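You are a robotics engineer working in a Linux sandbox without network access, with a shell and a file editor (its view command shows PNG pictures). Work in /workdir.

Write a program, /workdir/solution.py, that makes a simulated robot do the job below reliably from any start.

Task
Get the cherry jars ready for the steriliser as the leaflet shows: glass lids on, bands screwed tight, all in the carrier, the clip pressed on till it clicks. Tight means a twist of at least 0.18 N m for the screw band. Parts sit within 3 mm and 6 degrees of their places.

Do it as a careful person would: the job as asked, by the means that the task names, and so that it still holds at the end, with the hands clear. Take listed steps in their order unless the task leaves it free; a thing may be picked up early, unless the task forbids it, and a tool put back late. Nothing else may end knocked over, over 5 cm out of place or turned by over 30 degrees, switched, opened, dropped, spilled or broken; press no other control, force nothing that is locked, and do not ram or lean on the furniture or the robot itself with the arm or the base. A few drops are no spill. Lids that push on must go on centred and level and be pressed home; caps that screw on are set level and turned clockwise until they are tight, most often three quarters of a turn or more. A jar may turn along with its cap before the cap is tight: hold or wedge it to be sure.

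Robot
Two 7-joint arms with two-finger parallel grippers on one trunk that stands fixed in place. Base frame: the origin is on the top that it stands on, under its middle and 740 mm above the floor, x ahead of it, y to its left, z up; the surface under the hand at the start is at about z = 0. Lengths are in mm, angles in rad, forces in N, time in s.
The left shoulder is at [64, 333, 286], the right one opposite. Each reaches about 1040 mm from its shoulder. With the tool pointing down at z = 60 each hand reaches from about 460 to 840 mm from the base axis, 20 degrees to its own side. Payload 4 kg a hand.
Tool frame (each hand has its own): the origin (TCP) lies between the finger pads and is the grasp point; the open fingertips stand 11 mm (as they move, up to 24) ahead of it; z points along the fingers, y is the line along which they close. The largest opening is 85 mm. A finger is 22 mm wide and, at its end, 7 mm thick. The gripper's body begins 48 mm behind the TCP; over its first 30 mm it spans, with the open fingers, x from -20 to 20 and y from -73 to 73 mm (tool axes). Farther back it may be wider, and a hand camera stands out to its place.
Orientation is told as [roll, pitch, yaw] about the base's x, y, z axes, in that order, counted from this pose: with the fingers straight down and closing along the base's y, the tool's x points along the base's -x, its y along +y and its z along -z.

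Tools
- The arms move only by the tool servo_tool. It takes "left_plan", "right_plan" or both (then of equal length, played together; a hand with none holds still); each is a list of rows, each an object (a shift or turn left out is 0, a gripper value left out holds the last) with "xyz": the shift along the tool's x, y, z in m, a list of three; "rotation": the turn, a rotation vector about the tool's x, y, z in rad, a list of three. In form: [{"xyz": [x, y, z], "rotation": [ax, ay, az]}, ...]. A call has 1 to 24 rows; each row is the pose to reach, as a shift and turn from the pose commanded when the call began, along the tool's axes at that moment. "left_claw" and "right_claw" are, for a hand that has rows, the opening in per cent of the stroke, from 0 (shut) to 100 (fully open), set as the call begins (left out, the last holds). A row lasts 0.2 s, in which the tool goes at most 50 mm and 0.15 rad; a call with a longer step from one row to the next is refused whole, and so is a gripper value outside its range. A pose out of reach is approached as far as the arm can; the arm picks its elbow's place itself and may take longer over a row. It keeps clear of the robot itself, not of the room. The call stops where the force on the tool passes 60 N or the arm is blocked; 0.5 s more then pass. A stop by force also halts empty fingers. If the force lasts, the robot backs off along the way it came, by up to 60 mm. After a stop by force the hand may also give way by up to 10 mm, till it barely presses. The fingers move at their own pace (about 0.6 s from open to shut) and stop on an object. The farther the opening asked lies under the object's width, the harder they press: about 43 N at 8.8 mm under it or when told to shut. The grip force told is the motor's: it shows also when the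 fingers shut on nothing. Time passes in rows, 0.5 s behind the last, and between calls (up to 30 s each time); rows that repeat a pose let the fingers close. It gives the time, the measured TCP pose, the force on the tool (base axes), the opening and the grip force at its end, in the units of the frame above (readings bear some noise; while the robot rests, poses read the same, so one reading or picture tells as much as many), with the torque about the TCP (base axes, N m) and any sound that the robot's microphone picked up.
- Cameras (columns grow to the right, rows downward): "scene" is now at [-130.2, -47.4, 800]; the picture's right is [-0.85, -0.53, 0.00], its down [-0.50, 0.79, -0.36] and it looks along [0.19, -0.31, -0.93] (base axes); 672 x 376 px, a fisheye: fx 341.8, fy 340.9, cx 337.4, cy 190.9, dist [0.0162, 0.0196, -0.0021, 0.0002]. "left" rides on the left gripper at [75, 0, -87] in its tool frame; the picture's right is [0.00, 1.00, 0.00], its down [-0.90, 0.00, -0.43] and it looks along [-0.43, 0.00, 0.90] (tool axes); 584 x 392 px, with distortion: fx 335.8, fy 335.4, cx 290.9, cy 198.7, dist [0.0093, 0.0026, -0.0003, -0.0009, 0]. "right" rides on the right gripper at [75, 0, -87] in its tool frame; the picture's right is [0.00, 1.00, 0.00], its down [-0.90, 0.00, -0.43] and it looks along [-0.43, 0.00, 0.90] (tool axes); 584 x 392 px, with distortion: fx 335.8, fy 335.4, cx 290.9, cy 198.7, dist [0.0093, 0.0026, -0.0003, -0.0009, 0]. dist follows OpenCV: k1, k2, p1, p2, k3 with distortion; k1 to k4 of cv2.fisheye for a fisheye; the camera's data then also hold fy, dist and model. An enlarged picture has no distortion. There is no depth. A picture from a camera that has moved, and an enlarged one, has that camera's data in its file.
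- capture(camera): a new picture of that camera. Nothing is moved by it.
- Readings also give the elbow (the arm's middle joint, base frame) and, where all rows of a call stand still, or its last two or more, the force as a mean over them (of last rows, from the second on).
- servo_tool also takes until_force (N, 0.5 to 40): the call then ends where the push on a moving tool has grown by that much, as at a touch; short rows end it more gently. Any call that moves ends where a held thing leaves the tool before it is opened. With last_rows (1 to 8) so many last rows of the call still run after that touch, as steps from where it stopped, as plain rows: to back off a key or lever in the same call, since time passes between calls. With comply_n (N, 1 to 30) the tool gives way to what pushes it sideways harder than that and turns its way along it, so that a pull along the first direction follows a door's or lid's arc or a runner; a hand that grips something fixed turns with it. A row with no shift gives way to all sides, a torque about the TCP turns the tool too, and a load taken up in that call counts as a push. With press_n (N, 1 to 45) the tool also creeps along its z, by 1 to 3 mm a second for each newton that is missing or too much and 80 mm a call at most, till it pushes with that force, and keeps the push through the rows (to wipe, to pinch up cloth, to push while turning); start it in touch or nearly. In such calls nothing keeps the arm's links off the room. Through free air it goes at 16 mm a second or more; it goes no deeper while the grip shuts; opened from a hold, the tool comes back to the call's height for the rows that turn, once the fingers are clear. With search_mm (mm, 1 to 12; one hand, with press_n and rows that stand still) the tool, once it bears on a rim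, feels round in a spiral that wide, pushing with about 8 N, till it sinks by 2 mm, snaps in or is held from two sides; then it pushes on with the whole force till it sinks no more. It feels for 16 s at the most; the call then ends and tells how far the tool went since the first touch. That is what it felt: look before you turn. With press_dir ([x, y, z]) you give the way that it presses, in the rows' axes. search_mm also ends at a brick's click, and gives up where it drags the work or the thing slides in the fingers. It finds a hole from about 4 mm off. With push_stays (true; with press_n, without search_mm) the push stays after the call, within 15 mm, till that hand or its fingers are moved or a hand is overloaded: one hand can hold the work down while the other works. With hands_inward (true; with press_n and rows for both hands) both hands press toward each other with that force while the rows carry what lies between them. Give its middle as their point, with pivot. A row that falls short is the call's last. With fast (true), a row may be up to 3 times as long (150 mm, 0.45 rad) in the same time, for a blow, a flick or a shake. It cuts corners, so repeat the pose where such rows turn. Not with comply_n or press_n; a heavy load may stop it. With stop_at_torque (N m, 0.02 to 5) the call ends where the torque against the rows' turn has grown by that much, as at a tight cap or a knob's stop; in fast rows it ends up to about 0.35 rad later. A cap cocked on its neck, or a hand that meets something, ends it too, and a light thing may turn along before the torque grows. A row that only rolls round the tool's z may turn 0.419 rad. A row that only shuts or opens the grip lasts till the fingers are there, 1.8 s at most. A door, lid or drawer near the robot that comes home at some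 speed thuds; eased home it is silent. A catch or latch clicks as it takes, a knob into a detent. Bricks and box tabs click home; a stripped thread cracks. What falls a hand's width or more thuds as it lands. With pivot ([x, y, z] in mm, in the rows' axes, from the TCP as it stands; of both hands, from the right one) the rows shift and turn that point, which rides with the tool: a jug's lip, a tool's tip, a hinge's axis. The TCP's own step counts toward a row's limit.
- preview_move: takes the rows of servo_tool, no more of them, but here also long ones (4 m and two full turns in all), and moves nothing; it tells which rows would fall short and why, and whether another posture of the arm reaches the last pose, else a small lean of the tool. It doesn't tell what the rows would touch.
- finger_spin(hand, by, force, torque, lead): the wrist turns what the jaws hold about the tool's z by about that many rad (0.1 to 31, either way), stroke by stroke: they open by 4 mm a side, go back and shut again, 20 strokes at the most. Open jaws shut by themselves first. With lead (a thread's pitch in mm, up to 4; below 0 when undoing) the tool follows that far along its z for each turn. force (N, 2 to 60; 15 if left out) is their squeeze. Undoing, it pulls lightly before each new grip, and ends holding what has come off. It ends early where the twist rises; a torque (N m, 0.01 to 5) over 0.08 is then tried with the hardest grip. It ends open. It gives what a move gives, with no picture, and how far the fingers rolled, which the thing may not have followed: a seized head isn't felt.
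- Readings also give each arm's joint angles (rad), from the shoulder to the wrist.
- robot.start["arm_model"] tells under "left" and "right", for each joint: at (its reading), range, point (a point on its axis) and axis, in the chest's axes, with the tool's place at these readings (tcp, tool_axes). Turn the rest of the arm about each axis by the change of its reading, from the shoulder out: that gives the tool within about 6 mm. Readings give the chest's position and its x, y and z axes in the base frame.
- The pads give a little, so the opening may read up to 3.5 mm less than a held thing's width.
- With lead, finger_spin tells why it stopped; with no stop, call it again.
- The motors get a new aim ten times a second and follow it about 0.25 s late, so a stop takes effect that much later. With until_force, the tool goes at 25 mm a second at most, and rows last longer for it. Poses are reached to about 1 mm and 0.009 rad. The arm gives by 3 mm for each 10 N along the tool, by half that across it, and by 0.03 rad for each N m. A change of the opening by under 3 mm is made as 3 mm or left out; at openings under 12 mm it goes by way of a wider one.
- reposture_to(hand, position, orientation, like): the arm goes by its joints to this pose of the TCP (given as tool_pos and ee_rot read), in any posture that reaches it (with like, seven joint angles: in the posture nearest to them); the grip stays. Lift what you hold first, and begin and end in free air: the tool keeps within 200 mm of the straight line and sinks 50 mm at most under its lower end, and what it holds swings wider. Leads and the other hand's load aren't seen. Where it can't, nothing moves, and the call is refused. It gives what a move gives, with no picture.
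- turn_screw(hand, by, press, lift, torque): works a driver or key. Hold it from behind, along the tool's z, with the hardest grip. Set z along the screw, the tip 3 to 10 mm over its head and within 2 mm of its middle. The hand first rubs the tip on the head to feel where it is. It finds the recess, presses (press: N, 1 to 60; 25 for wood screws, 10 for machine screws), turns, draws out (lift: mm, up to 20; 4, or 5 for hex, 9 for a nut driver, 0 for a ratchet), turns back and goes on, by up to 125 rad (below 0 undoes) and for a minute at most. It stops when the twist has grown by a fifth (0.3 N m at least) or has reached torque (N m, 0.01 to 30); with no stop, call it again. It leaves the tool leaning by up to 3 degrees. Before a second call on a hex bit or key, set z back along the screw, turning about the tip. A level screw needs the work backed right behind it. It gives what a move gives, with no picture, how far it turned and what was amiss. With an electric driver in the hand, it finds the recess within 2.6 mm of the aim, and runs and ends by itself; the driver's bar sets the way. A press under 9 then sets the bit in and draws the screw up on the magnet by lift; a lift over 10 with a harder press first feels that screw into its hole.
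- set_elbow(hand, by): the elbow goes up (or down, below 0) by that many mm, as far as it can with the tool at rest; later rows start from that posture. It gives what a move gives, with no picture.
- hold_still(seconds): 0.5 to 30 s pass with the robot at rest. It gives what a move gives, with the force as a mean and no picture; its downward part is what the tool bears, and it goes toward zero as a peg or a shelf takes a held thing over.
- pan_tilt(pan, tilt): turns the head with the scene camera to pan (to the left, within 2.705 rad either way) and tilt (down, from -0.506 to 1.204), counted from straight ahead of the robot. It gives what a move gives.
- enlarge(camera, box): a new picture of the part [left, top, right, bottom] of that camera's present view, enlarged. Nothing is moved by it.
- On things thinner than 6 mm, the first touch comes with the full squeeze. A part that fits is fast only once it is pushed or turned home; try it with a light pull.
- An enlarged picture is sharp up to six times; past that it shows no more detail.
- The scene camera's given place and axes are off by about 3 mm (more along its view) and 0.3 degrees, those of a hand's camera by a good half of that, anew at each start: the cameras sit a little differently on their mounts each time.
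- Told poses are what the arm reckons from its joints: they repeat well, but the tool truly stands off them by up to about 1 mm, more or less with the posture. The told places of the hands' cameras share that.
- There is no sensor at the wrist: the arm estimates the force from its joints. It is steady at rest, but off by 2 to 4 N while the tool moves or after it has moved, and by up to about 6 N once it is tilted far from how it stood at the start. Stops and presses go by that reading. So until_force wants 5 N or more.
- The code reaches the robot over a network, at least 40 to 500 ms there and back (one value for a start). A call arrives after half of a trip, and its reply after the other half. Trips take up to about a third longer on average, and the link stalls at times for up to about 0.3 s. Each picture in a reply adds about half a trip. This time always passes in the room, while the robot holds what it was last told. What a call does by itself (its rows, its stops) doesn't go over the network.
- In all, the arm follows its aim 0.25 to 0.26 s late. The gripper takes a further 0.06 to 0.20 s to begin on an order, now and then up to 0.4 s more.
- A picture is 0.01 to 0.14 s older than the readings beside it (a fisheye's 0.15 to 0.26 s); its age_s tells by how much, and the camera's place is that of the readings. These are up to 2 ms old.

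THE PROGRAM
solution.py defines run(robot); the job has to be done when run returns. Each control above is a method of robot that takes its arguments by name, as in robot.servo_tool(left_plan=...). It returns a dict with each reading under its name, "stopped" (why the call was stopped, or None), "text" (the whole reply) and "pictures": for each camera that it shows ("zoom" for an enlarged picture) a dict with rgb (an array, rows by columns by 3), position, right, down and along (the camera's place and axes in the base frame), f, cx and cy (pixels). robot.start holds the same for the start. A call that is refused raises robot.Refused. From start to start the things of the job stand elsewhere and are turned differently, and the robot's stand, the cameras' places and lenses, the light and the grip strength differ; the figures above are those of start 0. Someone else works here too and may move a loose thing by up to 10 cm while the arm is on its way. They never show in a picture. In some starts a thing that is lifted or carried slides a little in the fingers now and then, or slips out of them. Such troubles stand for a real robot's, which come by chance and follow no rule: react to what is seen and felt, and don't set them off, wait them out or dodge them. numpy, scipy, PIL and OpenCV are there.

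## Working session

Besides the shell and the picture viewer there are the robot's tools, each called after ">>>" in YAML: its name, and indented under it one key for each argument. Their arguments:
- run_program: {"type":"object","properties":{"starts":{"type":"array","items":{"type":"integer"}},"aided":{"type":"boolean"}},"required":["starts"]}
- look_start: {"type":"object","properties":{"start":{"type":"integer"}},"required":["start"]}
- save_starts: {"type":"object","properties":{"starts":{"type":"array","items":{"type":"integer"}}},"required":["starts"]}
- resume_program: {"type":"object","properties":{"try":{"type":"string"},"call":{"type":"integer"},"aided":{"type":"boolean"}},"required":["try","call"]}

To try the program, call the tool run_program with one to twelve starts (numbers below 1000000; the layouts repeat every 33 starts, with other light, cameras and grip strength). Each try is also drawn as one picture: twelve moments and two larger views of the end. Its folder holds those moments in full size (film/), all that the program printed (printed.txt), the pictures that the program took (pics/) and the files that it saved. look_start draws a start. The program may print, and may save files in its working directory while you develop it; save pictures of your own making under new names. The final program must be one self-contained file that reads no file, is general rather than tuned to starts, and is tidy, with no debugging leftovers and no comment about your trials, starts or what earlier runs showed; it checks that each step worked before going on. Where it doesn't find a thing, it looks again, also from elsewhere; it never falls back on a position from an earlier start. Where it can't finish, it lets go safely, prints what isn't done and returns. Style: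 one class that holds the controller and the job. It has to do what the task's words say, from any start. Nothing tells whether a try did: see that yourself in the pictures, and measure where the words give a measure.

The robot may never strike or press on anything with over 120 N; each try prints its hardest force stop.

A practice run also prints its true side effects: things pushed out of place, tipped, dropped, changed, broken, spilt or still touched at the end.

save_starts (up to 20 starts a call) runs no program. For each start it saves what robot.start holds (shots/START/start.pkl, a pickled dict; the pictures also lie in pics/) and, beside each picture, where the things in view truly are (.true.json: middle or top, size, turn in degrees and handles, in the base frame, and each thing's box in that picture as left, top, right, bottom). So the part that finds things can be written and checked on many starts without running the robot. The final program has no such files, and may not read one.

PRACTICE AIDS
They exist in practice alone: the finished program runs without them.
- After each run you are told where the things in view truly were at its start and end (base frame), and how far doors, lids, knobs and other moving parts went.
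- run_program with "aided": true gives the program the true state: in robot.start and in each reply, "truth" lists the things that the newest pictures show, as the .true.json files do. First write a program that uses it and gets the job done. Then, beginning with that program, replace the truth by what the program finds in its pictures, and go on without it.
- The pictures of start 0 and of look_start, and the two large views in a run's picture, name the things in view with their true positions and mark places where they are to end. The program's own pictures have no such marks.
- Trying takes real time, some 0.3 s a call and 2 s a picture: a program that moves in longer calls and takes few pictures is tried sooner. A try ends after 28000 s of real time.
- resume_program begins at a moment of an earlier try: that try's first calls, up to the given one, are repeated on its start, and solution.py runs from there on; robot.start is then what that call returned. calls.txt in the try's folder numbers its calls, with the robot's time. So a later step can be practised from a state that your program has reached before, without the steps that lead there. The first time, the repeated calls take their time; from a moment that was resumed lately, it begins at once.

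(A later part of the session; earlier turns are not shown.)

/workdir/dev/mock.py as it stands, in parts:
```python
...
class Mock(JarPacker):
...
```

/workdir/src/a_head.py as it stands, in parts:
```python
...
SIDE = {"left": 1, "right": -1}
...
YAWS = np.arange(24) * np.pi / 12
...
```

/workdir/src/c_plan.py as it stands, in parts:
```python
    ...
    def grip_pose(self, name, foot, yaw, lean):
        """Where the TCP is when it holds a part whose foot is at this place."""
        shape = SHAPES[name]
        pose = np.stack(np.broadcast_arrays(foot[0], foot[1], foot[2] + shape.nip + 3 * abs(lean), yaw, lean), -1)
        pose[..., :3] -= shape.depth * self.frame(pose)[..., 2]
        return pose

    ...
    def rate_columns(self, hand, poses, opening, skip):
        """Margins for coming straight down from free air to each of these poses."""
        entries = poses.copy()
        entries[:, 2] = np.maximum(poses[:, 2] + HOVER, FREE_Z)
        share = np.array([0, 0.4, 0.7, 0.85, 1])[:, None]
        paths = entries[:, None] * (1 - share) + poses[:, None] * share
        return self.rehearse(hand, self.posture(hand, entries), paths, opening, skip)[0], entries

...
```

```bash
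cd /workdir && cat > /tmp/t126.py <<'E'
import sys; sys.path.insert(0,'/workdir/dev')
from mock import *
np.set_printoptions(suppress=True,linewidth=220,precision=0)
j=Mock(27,3); j.clutter=[]; print(j.carrier,j.leaflets)
for fill in (False,True):
 for r in j.rings:
    for o in j.rings: o.holds=['jar']*(fill and o is not r)
    inward=np.arctan2(*(j.carrier[:2]-r.at)[::-1]); print(r.at,fill)
    for h in SIDE:
        for lean in(0,.17,-.17,.33,-.33,.5,-.5):
            room=j.rate_columns(h,j.grip_pose('jar',np.r_[r.at,4],inward+YAWS-np.pi/2,lean),64,[r])[0]
            if room.max()>0: print('  ',h,lean,' '.join(f'{v:2.0f}' if v>0 else ' .' for v in room))
E
python /tmp/t126.py
```

```text
[ 149. -201.    2.] [(np.float64(368.1705255085025), np.float64(-32.309696297583955), np.float64(0.7155849933176751), 220), (np.float64(-156.67669768390334), np.float64(571.4579678806336), np.float64(0.7155849933176751), 225)]
[ 122. -162.] False
   left 0  .  .  1 11  .  4 11 11 11 11  1  .  .  .  1 11 11 11 11 11 11 11  1  .
   left 0.17  .  .  .  5  .  .  9  8  5  5  .  .  .  .  3 11 11 11 11 11 11 11  3  .
   left -0.17  .  .  3 11  . 11 11 11 11 11  3  .  .  .  .  .  2  8 11  8  5  5  .  .
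   left 0.33  .  .  .  .  .  .  0  .  .  .  .  .  .  .  3 10 10 10 10 10 10 10  3  .
   left -0.33  .  .  3 10  . 10 10 10 10 10  3  .  .  .  .  .  .  .  0  .  .  .  .  .
   left 0.5  .  .  .  .  .  .  .  .  .  .  .  .  .  .  2 11 11 11 11 11 11 11  2  .
   left -0.5  .  .  2 11  . 11 11 11 11 11  2  .  .  .  .  .  .  .  .  .  .  .  .  .
   right 0.33  .  .  .  .  .  .  .  .  .  .  .  .  .  .  .  .  .  6  1  .  .  .  .  .
   right -0.33  .  .  3 10 10  9  1  .  .  .  .  .  .  .  .  .  .  .  .  .  .  .  .  .
   right 0.5  .  .  .  .  .  .  .  .  .  .  .  .  .  .  .  .  .  .  1  3  .  .  .  .
   right -0.5  .  .  2 11 11 11 11 10  .  .  .  .  .  .  .  .  .  .  .  .  .  .  .  .
[ 128. -244.] False
   left -0.17  .  .  .  .  .  .  .  .  .  .  .  .  .  .  .  4  3  4  3  3  .  .  .  .
   left -0.33  .  .  .  .  .  .  .  .  .  .  .  .  .  .  .  .  .  .  0  .  .  .  .  .
[ 196. -197.] False
   left 0  .  .  1 11 11 11 11 11 11 11  1  .  .  .  1 11 11 11 11 11 11 11  1  .
   left 0.17  .  .  .  5  5  8  9  8  5  5  .  .  .  .  3 11 11 11 11 11 11 11  3  .
   left -0.17  .  .  3 11 11 11 11 11 11 11  3  .  .  .  .  5  5  8 11  8  5  5  .  .
   left 0.33  .  .  .  .  .  .  0  .  .  .  .  .  .  .  3 10 10 10 10 10 10 10  3  .
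   left -0.33  .  .  3 10 10 10 10 10 10 10  3  .  .  .  .  .  .  .  0  .  .  .  .  .
   left 0.5  .  .  .  .  .  .  .  .  .  .  .  .  .  .  .  8 11 11 11 11 11 11  2  .
   left -0.5  .  .  .  8 11 11 11 11 11 11  2  .  .  .  .  .  .  .  .  .  .  .  .  .
   right 0.33  .  .  .  .  .  .  .  .  .  .  .  .  .  .  .  .  .  7  7  .  .  .  .  .
   right -0.33  .  .  .  .  .  7 10 10 10 10  3  .  .  .  .  .  .  .  .  .  .  .  .  .
   right 0.5  .  .  .  .  .  .  .  .  .  .  .  .  .  .  .  .  5  2  .  .  .  .  .  .
   right -0.5  .  .  .  . 11 11 11 11 11 11  2  .  .  .  .  .  .  .  .  .  .  .  .  .
[ 122. -162.] True
   left 0  .  .  .  .  .  4 11 11  2  .  .  .  .  .  .  .  2 11 11 11  2  .  .  .
   left 0.17  .  .  .  .  .  .  9  8  .  .  .  .  .  .  .  .  8 11 11 11  8  .  .  .
   left -0.17  .  .  .  .  . 11 11 11  8  .  .  .  .  .  .  .  .  8 11  8  .  .  .  .
   left 0.33  .  .  .  .  .  .  0  .  .  .  .  .  .  .  .  0 10 10 10 10 10  0  .  .
   left -0.33  .  .  .  0  . 10 10 10 10  0  .  .  .  .  .  .  .  .  0  .  .  .  .  .
   left 0.5  .  .  .  .  .  .  .  .  .  .  .  .  .  .  .  4 11 11 11 11 11  4  .  .
   left -0.5  .  .  .  4  . 11 11 11 11  4  .  .  .  .  .  .  .  .  .  .  .  .  .  .
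   right 0.33  .  .  .  .  .  .  .  .  .  .  .  .  .  .  .  .  .  6  1  .  .  .  .  .
   right -0.33  .  .  .  0 10  9  1  .  .  .  .  .  .  .  .  .  .  .  .  .  .  .  .  .
   right 0.5  .  .  .  .  .  .  .  .  .  .  .  .  .  .  .  .  .  .  1  3  .  .  .  .
   right -0.5  .  .  .  4 11 11 11 10  .  .  .  .  .  .  .  .  .  .  .  .  .  .  .  .
[ 128. -244.] True
   left -0.17  .  .  .  .  .  .  .  .  .  .  .  .  .  .  .  .  .  4  3  3  .  .  .  .
   left -0.33  .  .  .  .  .  .  .  .  .  .  .  .  .  .  .  .  .  .  0  .  .  .  .  .
[ 196. -197.] True
   left 0  .  .  .  .  2 11 11 11  2  .  .  .  .  .  .  .  2 11 11 11  2  .  .  .
   left 0.17  .  .  .  .  .  8  9  8  .  .  .  .  .  .  .  .  8 11 11 11  8  .  .  .
   left -0.17  .  .  .  .  8 11 11 11  8  .  .  .  .  .  .  .  .  8 11  8  .  .  .  .
   left 0.33  .  .  .  .  .  .  0  .  .  .  .  .  .  .  .  0 10 10 10 10 10  0  .  .
   left -0.33  .  .  .  0 10 10 10 10 10  0  .  .  .  .  .  .  .  .  0  .  .  .  .  .
   left 0.5  .  .  .  .  .  .  .  .  .  .  .  .  .  .  .  4 11 11 11 11 11  4  .  .
   left -0.5  .  .  .  4 11 11 11 11 11  4  .  .  .  .  .  .  .  .  .  .  .  .  .  .
   right 0.33  .  .  .  .  .  .  .  .  .  .  .  .  .  .  .  .  .  7  7  .  .  .  .  .
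   right -0.33  .  .  .  .  .  7 10 10 10  0  .  .  .  .  .  .  .  .  .  .  .  .  .  .
   right 0.5  .  .  .  .  .  .  .  .  .  .  .  .  .  .  .  .  5  2  .  .  .  .  .  .
   right -0.5  .  .  .  . 11 11 11 11 11  4  .  .  .  .  .  .  .  .  .  .  .  .  .  .
```

```bash
cd /workdir && wc -l src/*.py && grep -n "def ring_goal" -A25 src/*.py
```

```text
  160 src/a_head.py
  159 src/b_kin.py
  284 src/c_plan.py
  135 src/d_move.py
  248 src/e_see.py
  157 src/e_survey.py
  338 src/f_job.py
 1481 total
src/c_plan.py:113:    def ring_goal(self, name, ring):
src/c_plan.py-114-        """A place in the carrier. The fingers go past its post and the neighbouring jars."""
src/c_plan.py-115-        inward = np.arctan2(*(self.carrier[:2] - ring.at)[::-1])
src/c_plan.py-116-        offsets = np.linspace(-0.75, 0.75, 7)
src/c_plan.py-117-        sides = (0,) if name == "jar" else (0, np.pi)
src/c_plan.py-118-        yaws = np.concatenate([inward + side + offsets for side in sides])
src/c_plan.py-119-        return SimpleNamespace(ring=ring, foot=np.r_[ring.at, KINDS[name].seat], yaws=yaws,
src/c_plan.py-120-                               costs=np.tile(4 * abs(offsets), len(sides)))
src/c_plan.py-121-
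src/c_plan.py-122-    def post_goal(self):
src/c_plan.py-123-        return SimpleNamespace(ring=None, foot=np.r_[self.carrier[:2], KINDS["clip"].seat], yaws=YAWS, costs=0)
src/c_plan.py-124-
src/c_plan.py-125-    def table_goals(self, part, shared=True):
src/c_plan.py-126-        """Free spots on the table near the part, either where both hands reach upright or where only one does."""
src/c_plan.py-127-        spots = CELLS[::2, ::2][self.on_table(CELLS[::2, ::2], 70)]
src/c_plan.py-128-        room = self.distance(spots + [0, 0, 5], [part]) - SHAPES[part.shape].radius
src/c_plan.py-129-        near, far = np.sort([np.hypot(*(spots - arm.shoulder)[:, :2].T) for arm in self.arms.values()], 0)
src/c_plan.py-130-        good = (room > 12) & (near > 280) & (near < 660) & (((far < 660) & (spots[:, 0] > 130)) == shared)
src/c_plan.py-131-        cost = np.where(good, np.linalg.norm(spots - part.at, axis=1) / 10 - np.minimum(room, 45), np.inf)
src/c_plan.py-132-        if part.shape in FALLEN:
src/c_plan.py-133-            cost -= np.minimum(self.distance(spots + [0, 0, 160], [part]), 160) / 4
src/c_plan.py-134-        goals = []
src/c_plan.py-135-        while len(goals) < 4 and np.isfinite(cost).any():
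src/c_plan.py-136-            spot = spots[cost.argmin()]
src/c_plan.py-137-            goals.append(SimpleNamespace(ring=None, foot=spot, yaws=YAWS, costs=0))
src/c_plan.py-138-            cost[np.linalg.norm(spots - spot, axis=1) < 70] = np.inf
```

```bash
cd /workdir && cat src/a_head.py src/c_plan.py
```

```text
"""Gets the cherry jars ready for the steriliser.

The order is the leaflet's: jars into the carrier's rings, glass lids on, bands
screwed tight, clip pressed onto the post. Lengths are in mm, angles in rad.
A pose is (x, y, z, yaw, lean): the fingers always close along a level line, and
the hand may lean about that line.
"""
import itertools
import re
from types import SimpleNamespace

import cv2
import numpy as np
from scipy.sparse.csgraph import dijkstra
from scipy.spatial.transform import Rotation

SIDE = {"left": 1, "right": -1}
OTHER = {"left": "right", "right": "left"}
DOWN = np.diag([-1.0, 1.0, -1.0])
UP = np.array([0.0, 0.0, 1.0, 0.0, 0.0])
TURN = np.array([0.0, 0.0, 0.0, 1.0, 0.0])
YAWS = np.arange(24) * np.pi / 12
# The hand's lean as it takes a part and as it puts it down.
LEANS = [(lean, lean) for lean in (0, 0.17, -0.17, 0.33, -0.33)]
RELAY_LEANS = [(lean, lean) for lean in (0, 0.3, -0.3, 0.55, -0.55, 0.7, -0.7)]
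QUARTER_TURNS = [(-0.2, 1.37), (-0.5, 1.07), (-0.78, 0.79), (0.6, -0.97), (0.9, -0.67)]
SHORT_TURNS = [(-0.1, 1.05), (-0.5, 0.85), (-0.8, 0.6), (0.45, -0.8), (0.8, -0.6)]

# nip: height of the grip above the part's foot; depth: how far ahead of the TCP that lies;
# seat: height of the part's foot once it is set on its place.
KINDS = {
    "jar": SimpleNamespace(radius=26.0, height=78.0, width=52.0, nip=42.0, depth=8.0, seat=4.0),
    "lid": SimpleNamespace(radius=23.0, height=14.0, width=46.0, nip=11.5, depth=16.0, seat=76.0),
    "band": SimpleNamespace(radius=27.5, height=21.0, width=54.0, nip=13.0, depth=14.0, seat=77.0),
    "clip": SimpleNamespace(radius=52.0, height=28.0, width=27.0, nip=18.0, depth=14.5, seat=93.7),
}
# How a part may lie after a fall. turns: the leans that tip it so far that it comes to rest on its
# next face; rest: the height of the grip when it is let go.
FALLEN = {
    "lying jar": SimpleNamespace(radius=44.0, height=52.0, width=52.0, nip=26.0, depth=13.5,
                                 rest=39.0, turns=QUARTER_TURNS),
    "upturned jar": SimpleNamespace(radius=26.0, height=78.0, width=52.0, nip=44.0, depth=8.0,
                                    rest=26.0, turns=QUARTER_TURNS),
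    "upturned lid": SimpleNamespace(radius=23.0, height=14.0, width=46.0, nip=14.2, depth=11.0,
                                    rest=19.0, turns=[(-0.8, 1.18)]),
    "lying band": SimpleNamespace(radius=29.0, height=55.0, width=54.0, nip=27.0, depth=10.0,
                                  rest=18.0, turns=SHORT_TURNS),
    "upturned band": SimpleNamespace(radius=27.5, height=21.0, width=54.0, nip=14.5, depth=11.0,
                                     rest=27.0, turns=[(-0.88, 1.27), (-0.6, 0.97)]),
}
SHAPES = KINDS | FALLEN
RING_SPOTS = 47.5 * np.array([(np.cos(angle), np.sin(angle), 0) for angle in np.radians([0, 120, 240])])
BAND_DOWN = 71.0
PITCH = 4.0
GIVE = 0.33
HOVER = 90.0
CARRY_HEIGHTS = (128.0, 170.0, 230.0, 300.0)
FREE_Z = 200.0
# Ranges of turn for a hand on a band, counted from facing the carrier's post: middle and half width.
STROKES = ((0, 0.8), (0.2, 0.6), (-0.2, 0.6), (0.45, 0.4), (-0.45, 0.4), (0, 0.4), (0.7, 0.25), (-0.7, 0.25))
STROKE_LEANS = ((0,), (0.17, -0.17), (0.33, -0.33))
# Where a jar may be lifted for the second hand: share of the way to the open air between the arms, and height.
JAR_LIFTS = ((0, 0), (0, 50), (0, 105), (0, 160), (0.5, 160), (1, 160), (1, 260), (1.4, 260), (1.2, 320))
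OPEN_AIR = np.array([320.0, 0.0])
TIGHT_STROKE = 0.25
TIGHT_TORQUE = 0.75
NUDGES = [(0, 0), (0, 0), (2.2, 0), (-2.2, 0), (0, 2), (0, -2), (0, 0), (4.5, 0), (-4.5, 0)]

# The rigid part of a hand as balls in its tool frame: x, y, z, radius.
HAND_BALLS = np.array(
    [(0, y, -68, 21) for y in (-12, 12)]
    + [(0, 0, z, 39) for z in (-115, -150, -190, -230, -270)]
    + [(-41, y, z, 14) for y in (-8, 8) for z in (-91, -110)]
    + [(81, y, -101, 19) for y in (-8, 8)]
    + [(55, y, -155, 25) for y in (-26, 0, 26)]
    + [(52, 0, -118, 15), (0, 0, -309, 52)], float)
# The camera mast's bracket, pole and head as rods: one end, the other end, radius.
MAST_RODS = [((5, 0, 135), (-140, 0, 150), 40), ((-45, 0, 150), (-165, 0, 750), 32),
             ((-120, -40, 790), (-120, 40, 790), 70)]
MAST_FOOT = (-30, 0, 52, 120)
LEAFLET = SimpleNamespace(depth=193.0, height=265.0, slant=0.47)
FURNITURE_TOP = 300.0
UNSEEN = (0, 0, 1e4, LEAFLET.height)

# Edges of an open finger's pad in the tool frame, each from one end to the other.
PAD_EDGES = [((11.3, 43.7, 5.7), (11.3, 43.7, -24)), ((11.3, 48.6, -3), (11.3, 48.6, -24)),
             ((11.3, 43, 7.5), (11.3, 48, 7.5)), ((11.3, 44, -26.3), (11.3, 48, -26.3)),
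             ((6, 42.3, 8.5), (-7, 42.3, 8.5))]
# The circles that show as edges: radius, height, and seen on the near side (1), the far side (-1) or both.
RIMS = {
    "jar": [(19, 65.6, -1), (19.3, 77.5, 1), (23.1, 63.7, 1), (25.8, 2, 1)],
    "mouth": [(19, 65.6, -1), (19.3, 77.5, 1), (23.1, 63.7, 1)],
    "lid": [(23, 11.8, -1), (23.2, 8.3, 1)],
    "seated lid": [(23, 12.5, -1), (23, 13.5, -1), (22.5, 14.5, -1), (23.2, 10, 1), (23.1, -6.5, 1)],
    "band": [(16.6, 20.8, 0), (25.9, 21, 0), (27.2, 0, 1)],
    "clip": [(4.3, 28, 0), (13.5, 28, 0), (44, 3, 0), (51.5, 3, 0)],
    "carrier": [(83.6, 11.3, 0), (87, 11.3, 0)],
    "ring": [(28.5, 21, 0), (31.5, 21, 0)],
    "upturned jar": [(22, 74.5, 0), (25.8, 76, -1)],
    "upturned lid": [(19, 10.5, 0), (23, 8.5, 0)],
    "upturned band": [(17, 2, -1), (25.2, 21, 0), (27.3, 21, -1)],
}
# What shows from above in a ring, by the number of parts that it holds.
LAYERS = ("ring", "mouth", "seated lid", "band")
# Points on the two edges of a spoke of the clip, which points along x.
SPOKE = np.array([(along, aside, 3.0) for along in range(22, 43, 4) for aside in (-4, 4)])
# The circles that span the outline of a lying part: radius, and place along its axis from its middle.
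BODIES = {"lying jar": [(22, -35.5), (23, 12), (19, 23)], "lying band": [(27.4, -10.5), (26.8, 10.5)]}
# What a close picture must show of a thing: the contrast of its edges,
# and the share of a colour on a circle of that radius at that height.
TOPS = {
    "jar": (0.46, 0.42, "red", 16, 50),
    "mouth": (0.5, 0.35, "red", 12, 64),
    "lid": (0.33, 0.7, "pale", 17, 14),
    "seated lid": (0.3, 0.7, "pale", 17, 14),
    "band": (0.5, 0.7, "brass", 21.5, 21),
    "clip": (0.5, 0.55, "red", 9, 28),
    "lying jar": (0.52, 0.6, "red", 12, 35),
    "upturned jar": (0.5, 0.6, "red", 16, 74),
    "upturned lid": (0.5, 0.5, "orange", 20.7, 9),
    "lying band": (0.54, 0.6, "brass", 6, 53),
    "upturned band": (0.6, 0.6, "brass", 24, 21),
}
# The colours by which a thing is known, each on a circle: colour, radius, height, shift toward the camera.
SIGNS = {
    "jar": [("red", 8, 35, 12), ("fruit", 12, 68, 0)],
    "lid": [("pale", 8, 14, 0), ("pale", 17, 14, 0)],
    "band": [("brass", 21.5, 21, 0), ("dark", 11, 21, 0)],
    "clip": [("red", 9, 28, 0), ("grey", 47.5, 3, 0)],
    "carrier": [("grey", 78, 12, 0), ("grey", 66, 12, 0)],
}
CELL = 10.0
CELLS = np.stack(np.meshgrid(np.arange(-600, 1100, CELL), np.arange(-1000, 1200, CELL), 0), -1)[:, :, 0]
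VANTAGES = (0.3, 1.9, -0.4)
CIRCLE = np.c_[np.cos(np.arange(48) * np.pi / 24), np.sin(np.arange(48) * np.pi / 24), np.zeros(48)]
# From the logarithms of red, green and blue to warmth, greenness and lightness.
TINTS = np.array([[1, -1 / 2, 1 / 3], [0, 1, 1 / 3], [-1, -1 / 2, 1 / 3]], np.float32)


class JarPacker:
    """The controller and the job."""

    def __init__(self, robot):
        self.robot = robot
        self.state = dict(robot.start)
        self.arms = {hand: self.read_arm(robot.start["arm_model"][hand]) for hand in SIDE}
        self.parked = {hand: self.posture(hand, self.park_pose(hand)[None])[0] for hand in SIDE}
        self.aims = {hand: self.tool(hand) for hand in SIDE}
        self.mounts = {hand: np.zeros(3) for hand in SIDE}
        self.busy = None
        self.sounds = []
        self.misses = []
        self.loose = []
        self.leaflets = []
        self.clutter = [UNSEEN]
        self.table = self.carrier = None
        self.upset = set()
        self.clip_on = False
        self.rings = [SimpleNamespace(at=None, holds=[], seat=0.0, tight=False, tried=[]) for _ in range(3)]

    # ------------------------------------------------------------------ planning

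    @staticmethod
    def line(start, end, step=35.0, turn=0.12):
        """Poses from start (left out) to end, in short steps."""
        change = end - start
        count = max(np.linalg.norm(change[:3]) / step, np.linalg.norm(change[3:]) / turn, 1)
        return np.linspace(start, end, int(np.ceil(count)) + 1)[1:]

    def grip_pose(self, name, foot, yaw, lean):
        """Where the TCP is when it holds a part whose foot is at this place."""
        shape = SHAPES[name]
        pose = np.stack(np.broadcast_arrays(foot[0], foot[1], foot[2] + shape.nip + 3 * abs(lean), yaw, lean), -1)
        pose[..., :3] -= shape.depth * self.frame(pose)[..., 2]
        return pose

    def orbit(self, pose, angle, turn=0.12):
        """The path that turns a gripped band about its own axis; an angle above 0 is clockwise from above."""
        path = self.line(pose, pose - TURN * angle, turn=turn)
        path[:, :3] += KINDS["band"].depth * (self.frame(pose)[:, 2] - self.frame(path)[..., 2])
        return path

    def sweep(self, hand, start, end, bulge):
        """A level path round the arm's own base, which keeps the wrist's roll within its range."""
        arm = self.arms[hand]
        ends = np.array([start, end])
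        wrist = ends[:, :2] - arm.links[2] * self.frame(ends)[:, :2, 2] - arm.shoulder[:2]
        swing, reach = np.arctan2(wrist[:, 1], wrist[:, 0]), np.hypot(*wrist.T)
        roll = self.wrap(ends[:, 3] - swing - np.pi)
        swing, reach, roll, height, lean = np.linspace(*np.c_[swing, reach, roll, ends[:, 2], ends[:, 4]], 100).T
        reach += bulge * np.sin(np.linspace(0, np.pi, 100))
        path = np.c_[reach * np.cos(swing), reach * np.sin(swing), height, swing + roll, lean]
        path[:, 3] += start[3] - path[0, 3]
        path[:, :2] += arm.shoulder[:2] + arm.links[2] * self.frame(path)[:, :2, 2]
        steps = np.diff(path, axis=0, prepend=path[:1])
        shifts, turns = np.linalg.norm(steps[:, :3], axis=1), np.linalg.norm(steps[:, 3:], axis=1)
        rows = np.maximum(shifts / 32, turns / 0.1).cumsum()
        marks = np.linspace(0, rows[-1], int(rows[-1]) + 2)
        return np.array([np.interp(marks, rows, values) for values in path.T]).T

    def rate_columns(self, hand, poses, opening, skip):
        """Margins for coming straight down from free air to each of these poses."""
        entries = poses.copy()
        entries[:, 2] = np.maximum(poses[:, 2] + HOVER, FREE_Z)
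        share = np.array([0, 0.4, 0.7, 0.85, 1])[:, None]
        paths = entries[:, None] * (1 - share) + poses[:, None] * share
        return self.rehearse(hand, self.posture(hand, entries), paths, opening, skip)[0], entries

    def plan_carries(self, part, goals, leans):
        """Yields ways to take the part to one of the goals, the most comfortable first."""
        shape, options = SHAPES[part.shape], []
        for hand, (lean, tipped) in itertools.product(SIDE, leans):
            yaws = YAWS
            if part.shape.startswith("lying"):
                yaws = part.heading + np.array([0, np.pi])[[tipped <= lean, tipped >= lean]]
            takes = self.grip_pose(part.shape, part.at, yaws, lean)
            take_room, entries = self.rate_columns(hand, takes, shape.width + 20, [part])
            if take_room.max() <= 0:
                continue
            postures = self.posture(hand, entries)
            take_cost = 150 / (take_room.clip(0) + 2) + self.distaste(part.kind, part.at, yaws)
            for goal in goals:
                foot = goal.foot if tipped == lean else goal.foot + [0, 0, shape.rest - shape.nip]
                puts = self.grip_pose(part.shape, foot, goal.yaws, tipped)
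                put_room, above = self.rate_columns(hand, puts, shape.width + 12, [part, goal.ring])
                wrist_turns = np.abs(postures[:, None] - self.posture(hand, above))[..., [4, 6]].sum(2)
                cost = (take_cost[:, None] + 100 / (put_room.clip(0) + 2) + goal.costs
                        + 2 * wrist_turns + 50 * abs(lean) - 5 * lean + 3 * (hand != self.busy)
                        + np.linalg.norm(goal.foot - part.at) / 100 + self.distaste(part.kind, goal.foot, goal.yaws))
                cost[(take_room[:, None] <= 0) | (put_room <= 0)] = np.inf
                for flat in np.argsort(cost, axis=None)[:12:4]:
                    i, j = np.unravel_index(flat, cost.shape)
                    if np.isfinite(cost[i, j]):
                        options.append(SimpleNamespace(cost=cost[i, j], hand=hand, part=part, goal=goal,
                                                       entry=entries[i], q=postures[i], take=takes[i], put=puts[j]))
        options.sort(key=lambda plan: plan.cost)
        yield from (plan for plan in options[:10] if self.plan_lift(plan, CARRY_HEIGHTS[:2]))
        yield from filter(self.plan_lift, options)

    def plan_lift(self, plan, heights=CARRY_HEIGHTS):
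        """Adds the lowest clear path from the grip to where the camera sees the goal past the part."""
        hand, part, take, shape = plan.hand, plan.part, plan.take, SHAPES[plan.part.shape]
        room, q = self.rehearse(hand, plan.q[None], self.line(plan.entry, take)[None], shape.width + 20, [part])
        if room[0] <= 0:
            return False
        lookout = plan.put + UP * max(heights[0] - plan.goal.foot[2], HOVER)
        if part.shape in KINDS:
            back = 20 + (lookout[2] - plan.put[2]) * np.tan(lookout[4])
            lookout[:2] += back * np.array([np.cos(lookout[3]), np.sin(lookout[3])])
        for height, bulge in itertools.product(heights, (0, 50, -50, 110)):
            level = take[2] - part.at[2] + height
            arc = self.sweep(hand, *(np.r_[pose[:2], max(level, pose[2]), pose[3:]] for pose in (take, lookout)), bulge)
            stops = [arc[-1], *(np.r_[place, arc[-1, 3:]] for place in (
                lookout[:3], (*plan.put[:2], lookout[2]), plan.put[:3]))]
            legs = [self.line(take, arc[0]), arc[1:], *itertools.starmap(self.line, itertools.pairwise(stops))]
            load = arc[:, :3] + shape.depth * self.frame(arc)[..., 2]
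            if self.distance(load, [part]).min() <= min(shape.radius, shape.nip) + 8:
                continue
            room, _ = self.rehearse(hand, q, np.vstack(legs)[None], shape.width + 4, [part, plan.goal.ring])
            if room[0] > 0:
                plan.path = np.vstack(legs[:3])
                return True
        return False

    def missed(self, name, place):
        """The yaws at which taking or putting such a part has failed at this place."""
        return [pose[3] for kind, pose in self.misses if kind == name and np.linalg.norm(pose[:2] - place[:2]) < 30]

    def distaste(self, name, place, yaws):
        """The added cost of trying again what has failed."""
        return sum(20 * (abs(self.wrap(yaws - yaw)) < 0.4) for yaw in self.missed(name, place))

    def ring_goal(self, name, ring):
        """A place in the carrier. The fingers go past its post and the neighbouring jars."""
        inward = np.arctan2(*(self.carrier[:2] - ring.at)[::-1])
        offsets = np.linspace(-0.75, 0.75, 7)
        sides = (0,) if name == "jar" else (0, np.pi)
        yaws = np.concatenate([inward + side + offsets for side in sides])
        return SimpleNamespace(ring=ring, foot=np.r_[ring.at, KINDS[name].seat], yaws=yaws,
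                               costs=np.tile(4 * abs(offsets), len(sides)))

    def post_goal(self):
        return SimpleNamespace(ring=None, foot=np.r_[self.carrier[:2], KINDS["clip"].seat], yaws=YAWS, costs=0)

    def table_goals(self, part, shared=True):
        """Free spots on the table near the part, either where both hands reach upright or where only one does."""
        spots = CELLS[::2, ::2][self.on_table(CELLS[::2, ::2], 70)]
        room = self.distance(spots + [0, 0, 5], [part]) - SHAPES[part.shape].radius
        near, far = np.sort([np.hypot(*(spots - arm.shoulder)[:, :2].T) for arm in self.arms.values()], 0)
        good = (room > 12) & (near > 280) & (near < 660) & (((far < 660) & (spots[:, 0] > 130)) == shared)
        cost = np.where(good, np.linalg.norm(spots - part.at, axis=1) / 10 - np.minimum(room, 45), np.inf)
        if part.shape in FALLEN:
            cost -= np.minimum(self.distance(spots + [0, 0, 160], [part]), 160) / 4
        goals = []
        while len(goals) < 4 and np.isfinite(cost).any():
            spot = spots[cost.argmin()]
            goals.append(SimpleNamespace(ring=None, foot=spot, yaws=YAWS, costs=0))
            cost[np.linalg.norm(spots - spot, axis=1) < 70] = np.inf
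        return goals

    def plan_fetches(self, name):
        """Yields ways to get on with the parts of this kind.

        Where none can go straight to its place, a fallen one is turned, one is moved to a handier
        spot, or a part that lies in its way is.
        """
        parts = sorted((part for part in self.loose if part.kind == name),
                       key=lambda part: np.linalg.norm(part.at[:2] - self.carrier[:2]))
        goals = [self.post_goal()] if name == "clip" else [
            self.ring_goal(name, ring) for ring in self.rings if len(ring.holds) == list(KINDS).index(name)]
        for part in parts:
            if part.shape in KINDS:
                yield from self.plan_carries(part, goals, LEANS)
        for shared, part in itertools.product((True, False), parts):
            if part.shape in FALLEN:
                yield from self.plan_carries(part, self.table_goals(part, shared), FALLEN[part.shape].turns)
        neighbours = [other for other in self.loose if other.kind != name and any(
            np.linalg.norm(other.at - part.at) < SHAPES[other.shape].radius + SHAPES[part.shape].radius + 35
            for part in parts)]
        for part in parts + neighbours:
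            yield from self.plan_carries(part, self.table_goals(part), RELAY_LEANS)

    def plan_strokes(self, ring, leans):
        """Grips on a band, each with the widest range of turn that is clear, the widest first."""
        inward = np.arctan2(*(self.carrier[:2] - ring.at)[::-1])
        found = []
        for hand, lean, side in itertools.product(SIDE, leans, (0, np.pi)):
            for middle, half in STROKES:
                grip = self.grip_pose("band", np.r_[ring.at, BAND_DOWN], inward + side + middle, lean)
                entry = np.r_[grip[:2], FREE_Z, grip[3:]]
                there, back = (self.orbit(grip, angle, 0.25) for angle in (-half, half))
                path = np.vstack([self.line(entry, grip), there, there[::-1], back, back[::-1], grip])
                q = self.posture(hand, entry[None])
                room, low = self.rehearse(hand, q, path[None], 62, [ring])
                if room[0] > 0:
                    found.append(SimpleNamespace(hand=hand, entry=entry, q=q[0], grip=grip,
                                                 low=low, half=half, path=path))
                    break
        return sorted(found, key=lambda top: (-top.half, top.hand != self.busy))

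    def plan_twists(self, ring, leans):
        """Yields ways to tighten a band with one hand while the other holds the jar.

        Where the second hand can't get at the jar in its ring, the first one lifts it.
        A lift that has failed twice comes last.
        """
        tops = self.plan_strokes(ring, leans)
        for share, height in sorted(JAR_LIFTS, key=lambda choice: ring.tried.count(choice) // 2):
            shift, options = (*(share * (OPEN_AIR - ring.at)), height), []
            for top, roll in itertools.product(tops, (0, -0.5, 0.5, -1.1, 1.1)):
                if height == 0 and abs(roll) + TIGHT_STROKE > top.half:
                    continue
                raised, end = top.grip + UP * height, top.grip + [*shift, 0, 0]
                lift = np.vstack([self.line(top.grip, raised), self.line(raised, end),
                                  self.orbit(end, roll - TIGHT_STROKE)])
                room, high = self.rehearse(top.hand, top.low, lift[None], 62, [ring])
                if room[0] <= 0:
                    continue
                turned = np.vstack([lift[-1], self.orbit(lift[-1], 2 * TIGHT_STROKE, 0.3)])
                stroke = self.pursue(top.hand, np.repeat(high, len(turned), 0), turned, 5)[0]
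                if self.margin(top.hand, stroke, 62, [ring]).min() <= 0:
                    continue
                way = self.posture(top.hand, np.vstack([self.line(top.grip, top.entry), lift]))
                twisting, passing = self.swept(top.hand, stroke, lift[:0]), self.swept(top.hand, way, lift)
                for cost, hold in self.plan_holds(OTHER[top.hand], ring, shift, twisting, passing):
                    options.append(SimpleNamespace(cost=cost + abs(roll) + 3 * (top.hand != self.busy), top=top,
                                                   lift=lift, hold=hold, shift=shift, choice=(share, height)))
            for plan in sorted(options, key=lambda plan: plan.cost)[:4]:
                helper = OTHER[plan.top.hand]
                waiting = self.balls(plan.top.hand, plan.top.q[None], 62)
                if self.plan_route(helper, self.parked[helper], plan.hold.q, waiting):
                    yield plan

    def swept(self, hand, q, loaded):
        """The balls of an arm in all these postures, and of the jar that hangs from it at the loaded poses."""
        centres, radii = self.balls(hand, q, 62)
        return (np.vstack([*centres, loaded[:, :3] - [0, 0, 65]])[None],
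                np.r_[np.tile(radii, len(q)), np.full(len(loaded), 40)])

    def plan_holds(self, hand, ring, shift, twisting, passing):
        """Ways for this hand to take the body of a jar, which is shifted so far from its ring, from the side.

        It waits clear of where the other arm passes, and grips clear of where that twists.
        """
        foot = np.add((*ring.at, KINDS["jar"].seat), shift)
        leans = (1.15, 1.28, 1.45) + (-1.15, -1.4) * int(foot[2] > 100)
        yaw, lean = (grid.ravel() for grid in np.meshgrid(np.arange(36) * np.pi / 18, leans))
        grips = np.c_[np.tile(foot + [0, 0, 42 if foot[2] < 10 else 28], (len(yaw), 1)), yaw, lean]
        grips[:, :3] -= 4 * self.frame(grips)[..., 2]
        found = []
        for bend in (-1, 1):
            q = self.posture(hand, grips, bend)
            near = grips[(self.margin(hand, q, 70, [ring], twisting) > 0) & (q[:, 0] < 1.5)]
            if not len(near):
                continue
            backs = near.copy()
            backs[:, :3] -= 65 * self.frame(near)[..., 2]
            entries = backs.copy()
            entries[:, 2] = np.maximum(backs[:, 2], 180)
            entries[:, :2] -= 50 * self.frame(near)[:, :2, 2]
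            paths = np.hstack([np.linspace(entries, backs, 5, axis=1), np.linspace(backs, near, 5, axis=1)[:, 1:]])
            q = self.posture(hand, entries, bend)
            room = np.minimum(self.rehearse(hand, q, paths, 70, [ring], twisting)[0],
                              self.margin(hand, q, 85, [ring], (passing[0], passing[1] + 5)))
            for i in np.argsort(-room)[:2]:
                if room[i] > 2:
                    cost = 100 / (room[i] + 2) + np.abs(q[i] - self.parked[hand]).max()
                    found.append((cost, SimpleNamespace(entry=entries[i], q=q[i], back=backs[i], grip=near[i])))
        return found

    def plan_route(self, hand, start, goal, other):
        """Postures to pass on a clear way through joint space, or None."""
        def room(q):
            return np.minimum(self.margin(hand, q, 85, (), other), self.chain(hand, q)[2][:, 2] - floor)

        def penalty(a, b):
            rooms = room(np.linspace(a, b, 3 + int(np.abs(b - a).max() / 0.06)))
            least = rooms[1:-1].min() - min(0, rooms[0] - 2, rooms[-1] - 2)
            return 1e6 if least <= 0 else max(0.0, min(25, rooms[0], rooms[-1]) - least) / 3

        floor = min(FREE_Z, *self.chain(hand, np.array([start, goal]))[2][:, 2]) - 40
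        if penalty(start, goal) < 1:
            return [goal]
        random = np.random.default_rng(0)
        share = np.clip(random.uniform(-1.5, 2.5, (600, 1)) + random.normal(0, 0.7, (600, 7)), 0, 1)
        noise = random.normal([0, -0.5, 0, -0.2, 0, 0, 0], [0.3, 0.35, 0.1, 0.4, 0.3, 0.3, 0.2], (600, 7))
        nodes = start + share * (goal - start) + noise * random.uniform(0.2, 1.2, (600, 1))
        nodes = np.vstack([start, goal, nodes[room(nodes) > 25][:200]])
        costs = 1 + np.linalg.norm((nodes[:, None] - nodes) * [1.5, 1.5, 1, 1.2, 0.7, 0.7, 0.3], axis=2) ** 1.3
        checked = set()
        for _ in range(300):
            total, before = dijkstra(costs, indices=1, return_predecessors=True)
            if total[0] >= 1e6:
                break
            way = [0]
            while way[-1] != 1:
                way.append(before[way[-1]])
            fresh = [edge for edge in itertools.pairwise(way) if edge not in checked]
            if not fresh:
                return list(nodes[way[1:]])
            for a, b in fresh:
                checked.add((a, b))
                costs[a, b] = costs[b, a] = costs[a, b] + penalty(nodes[a], nodes[b])
        return None
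```

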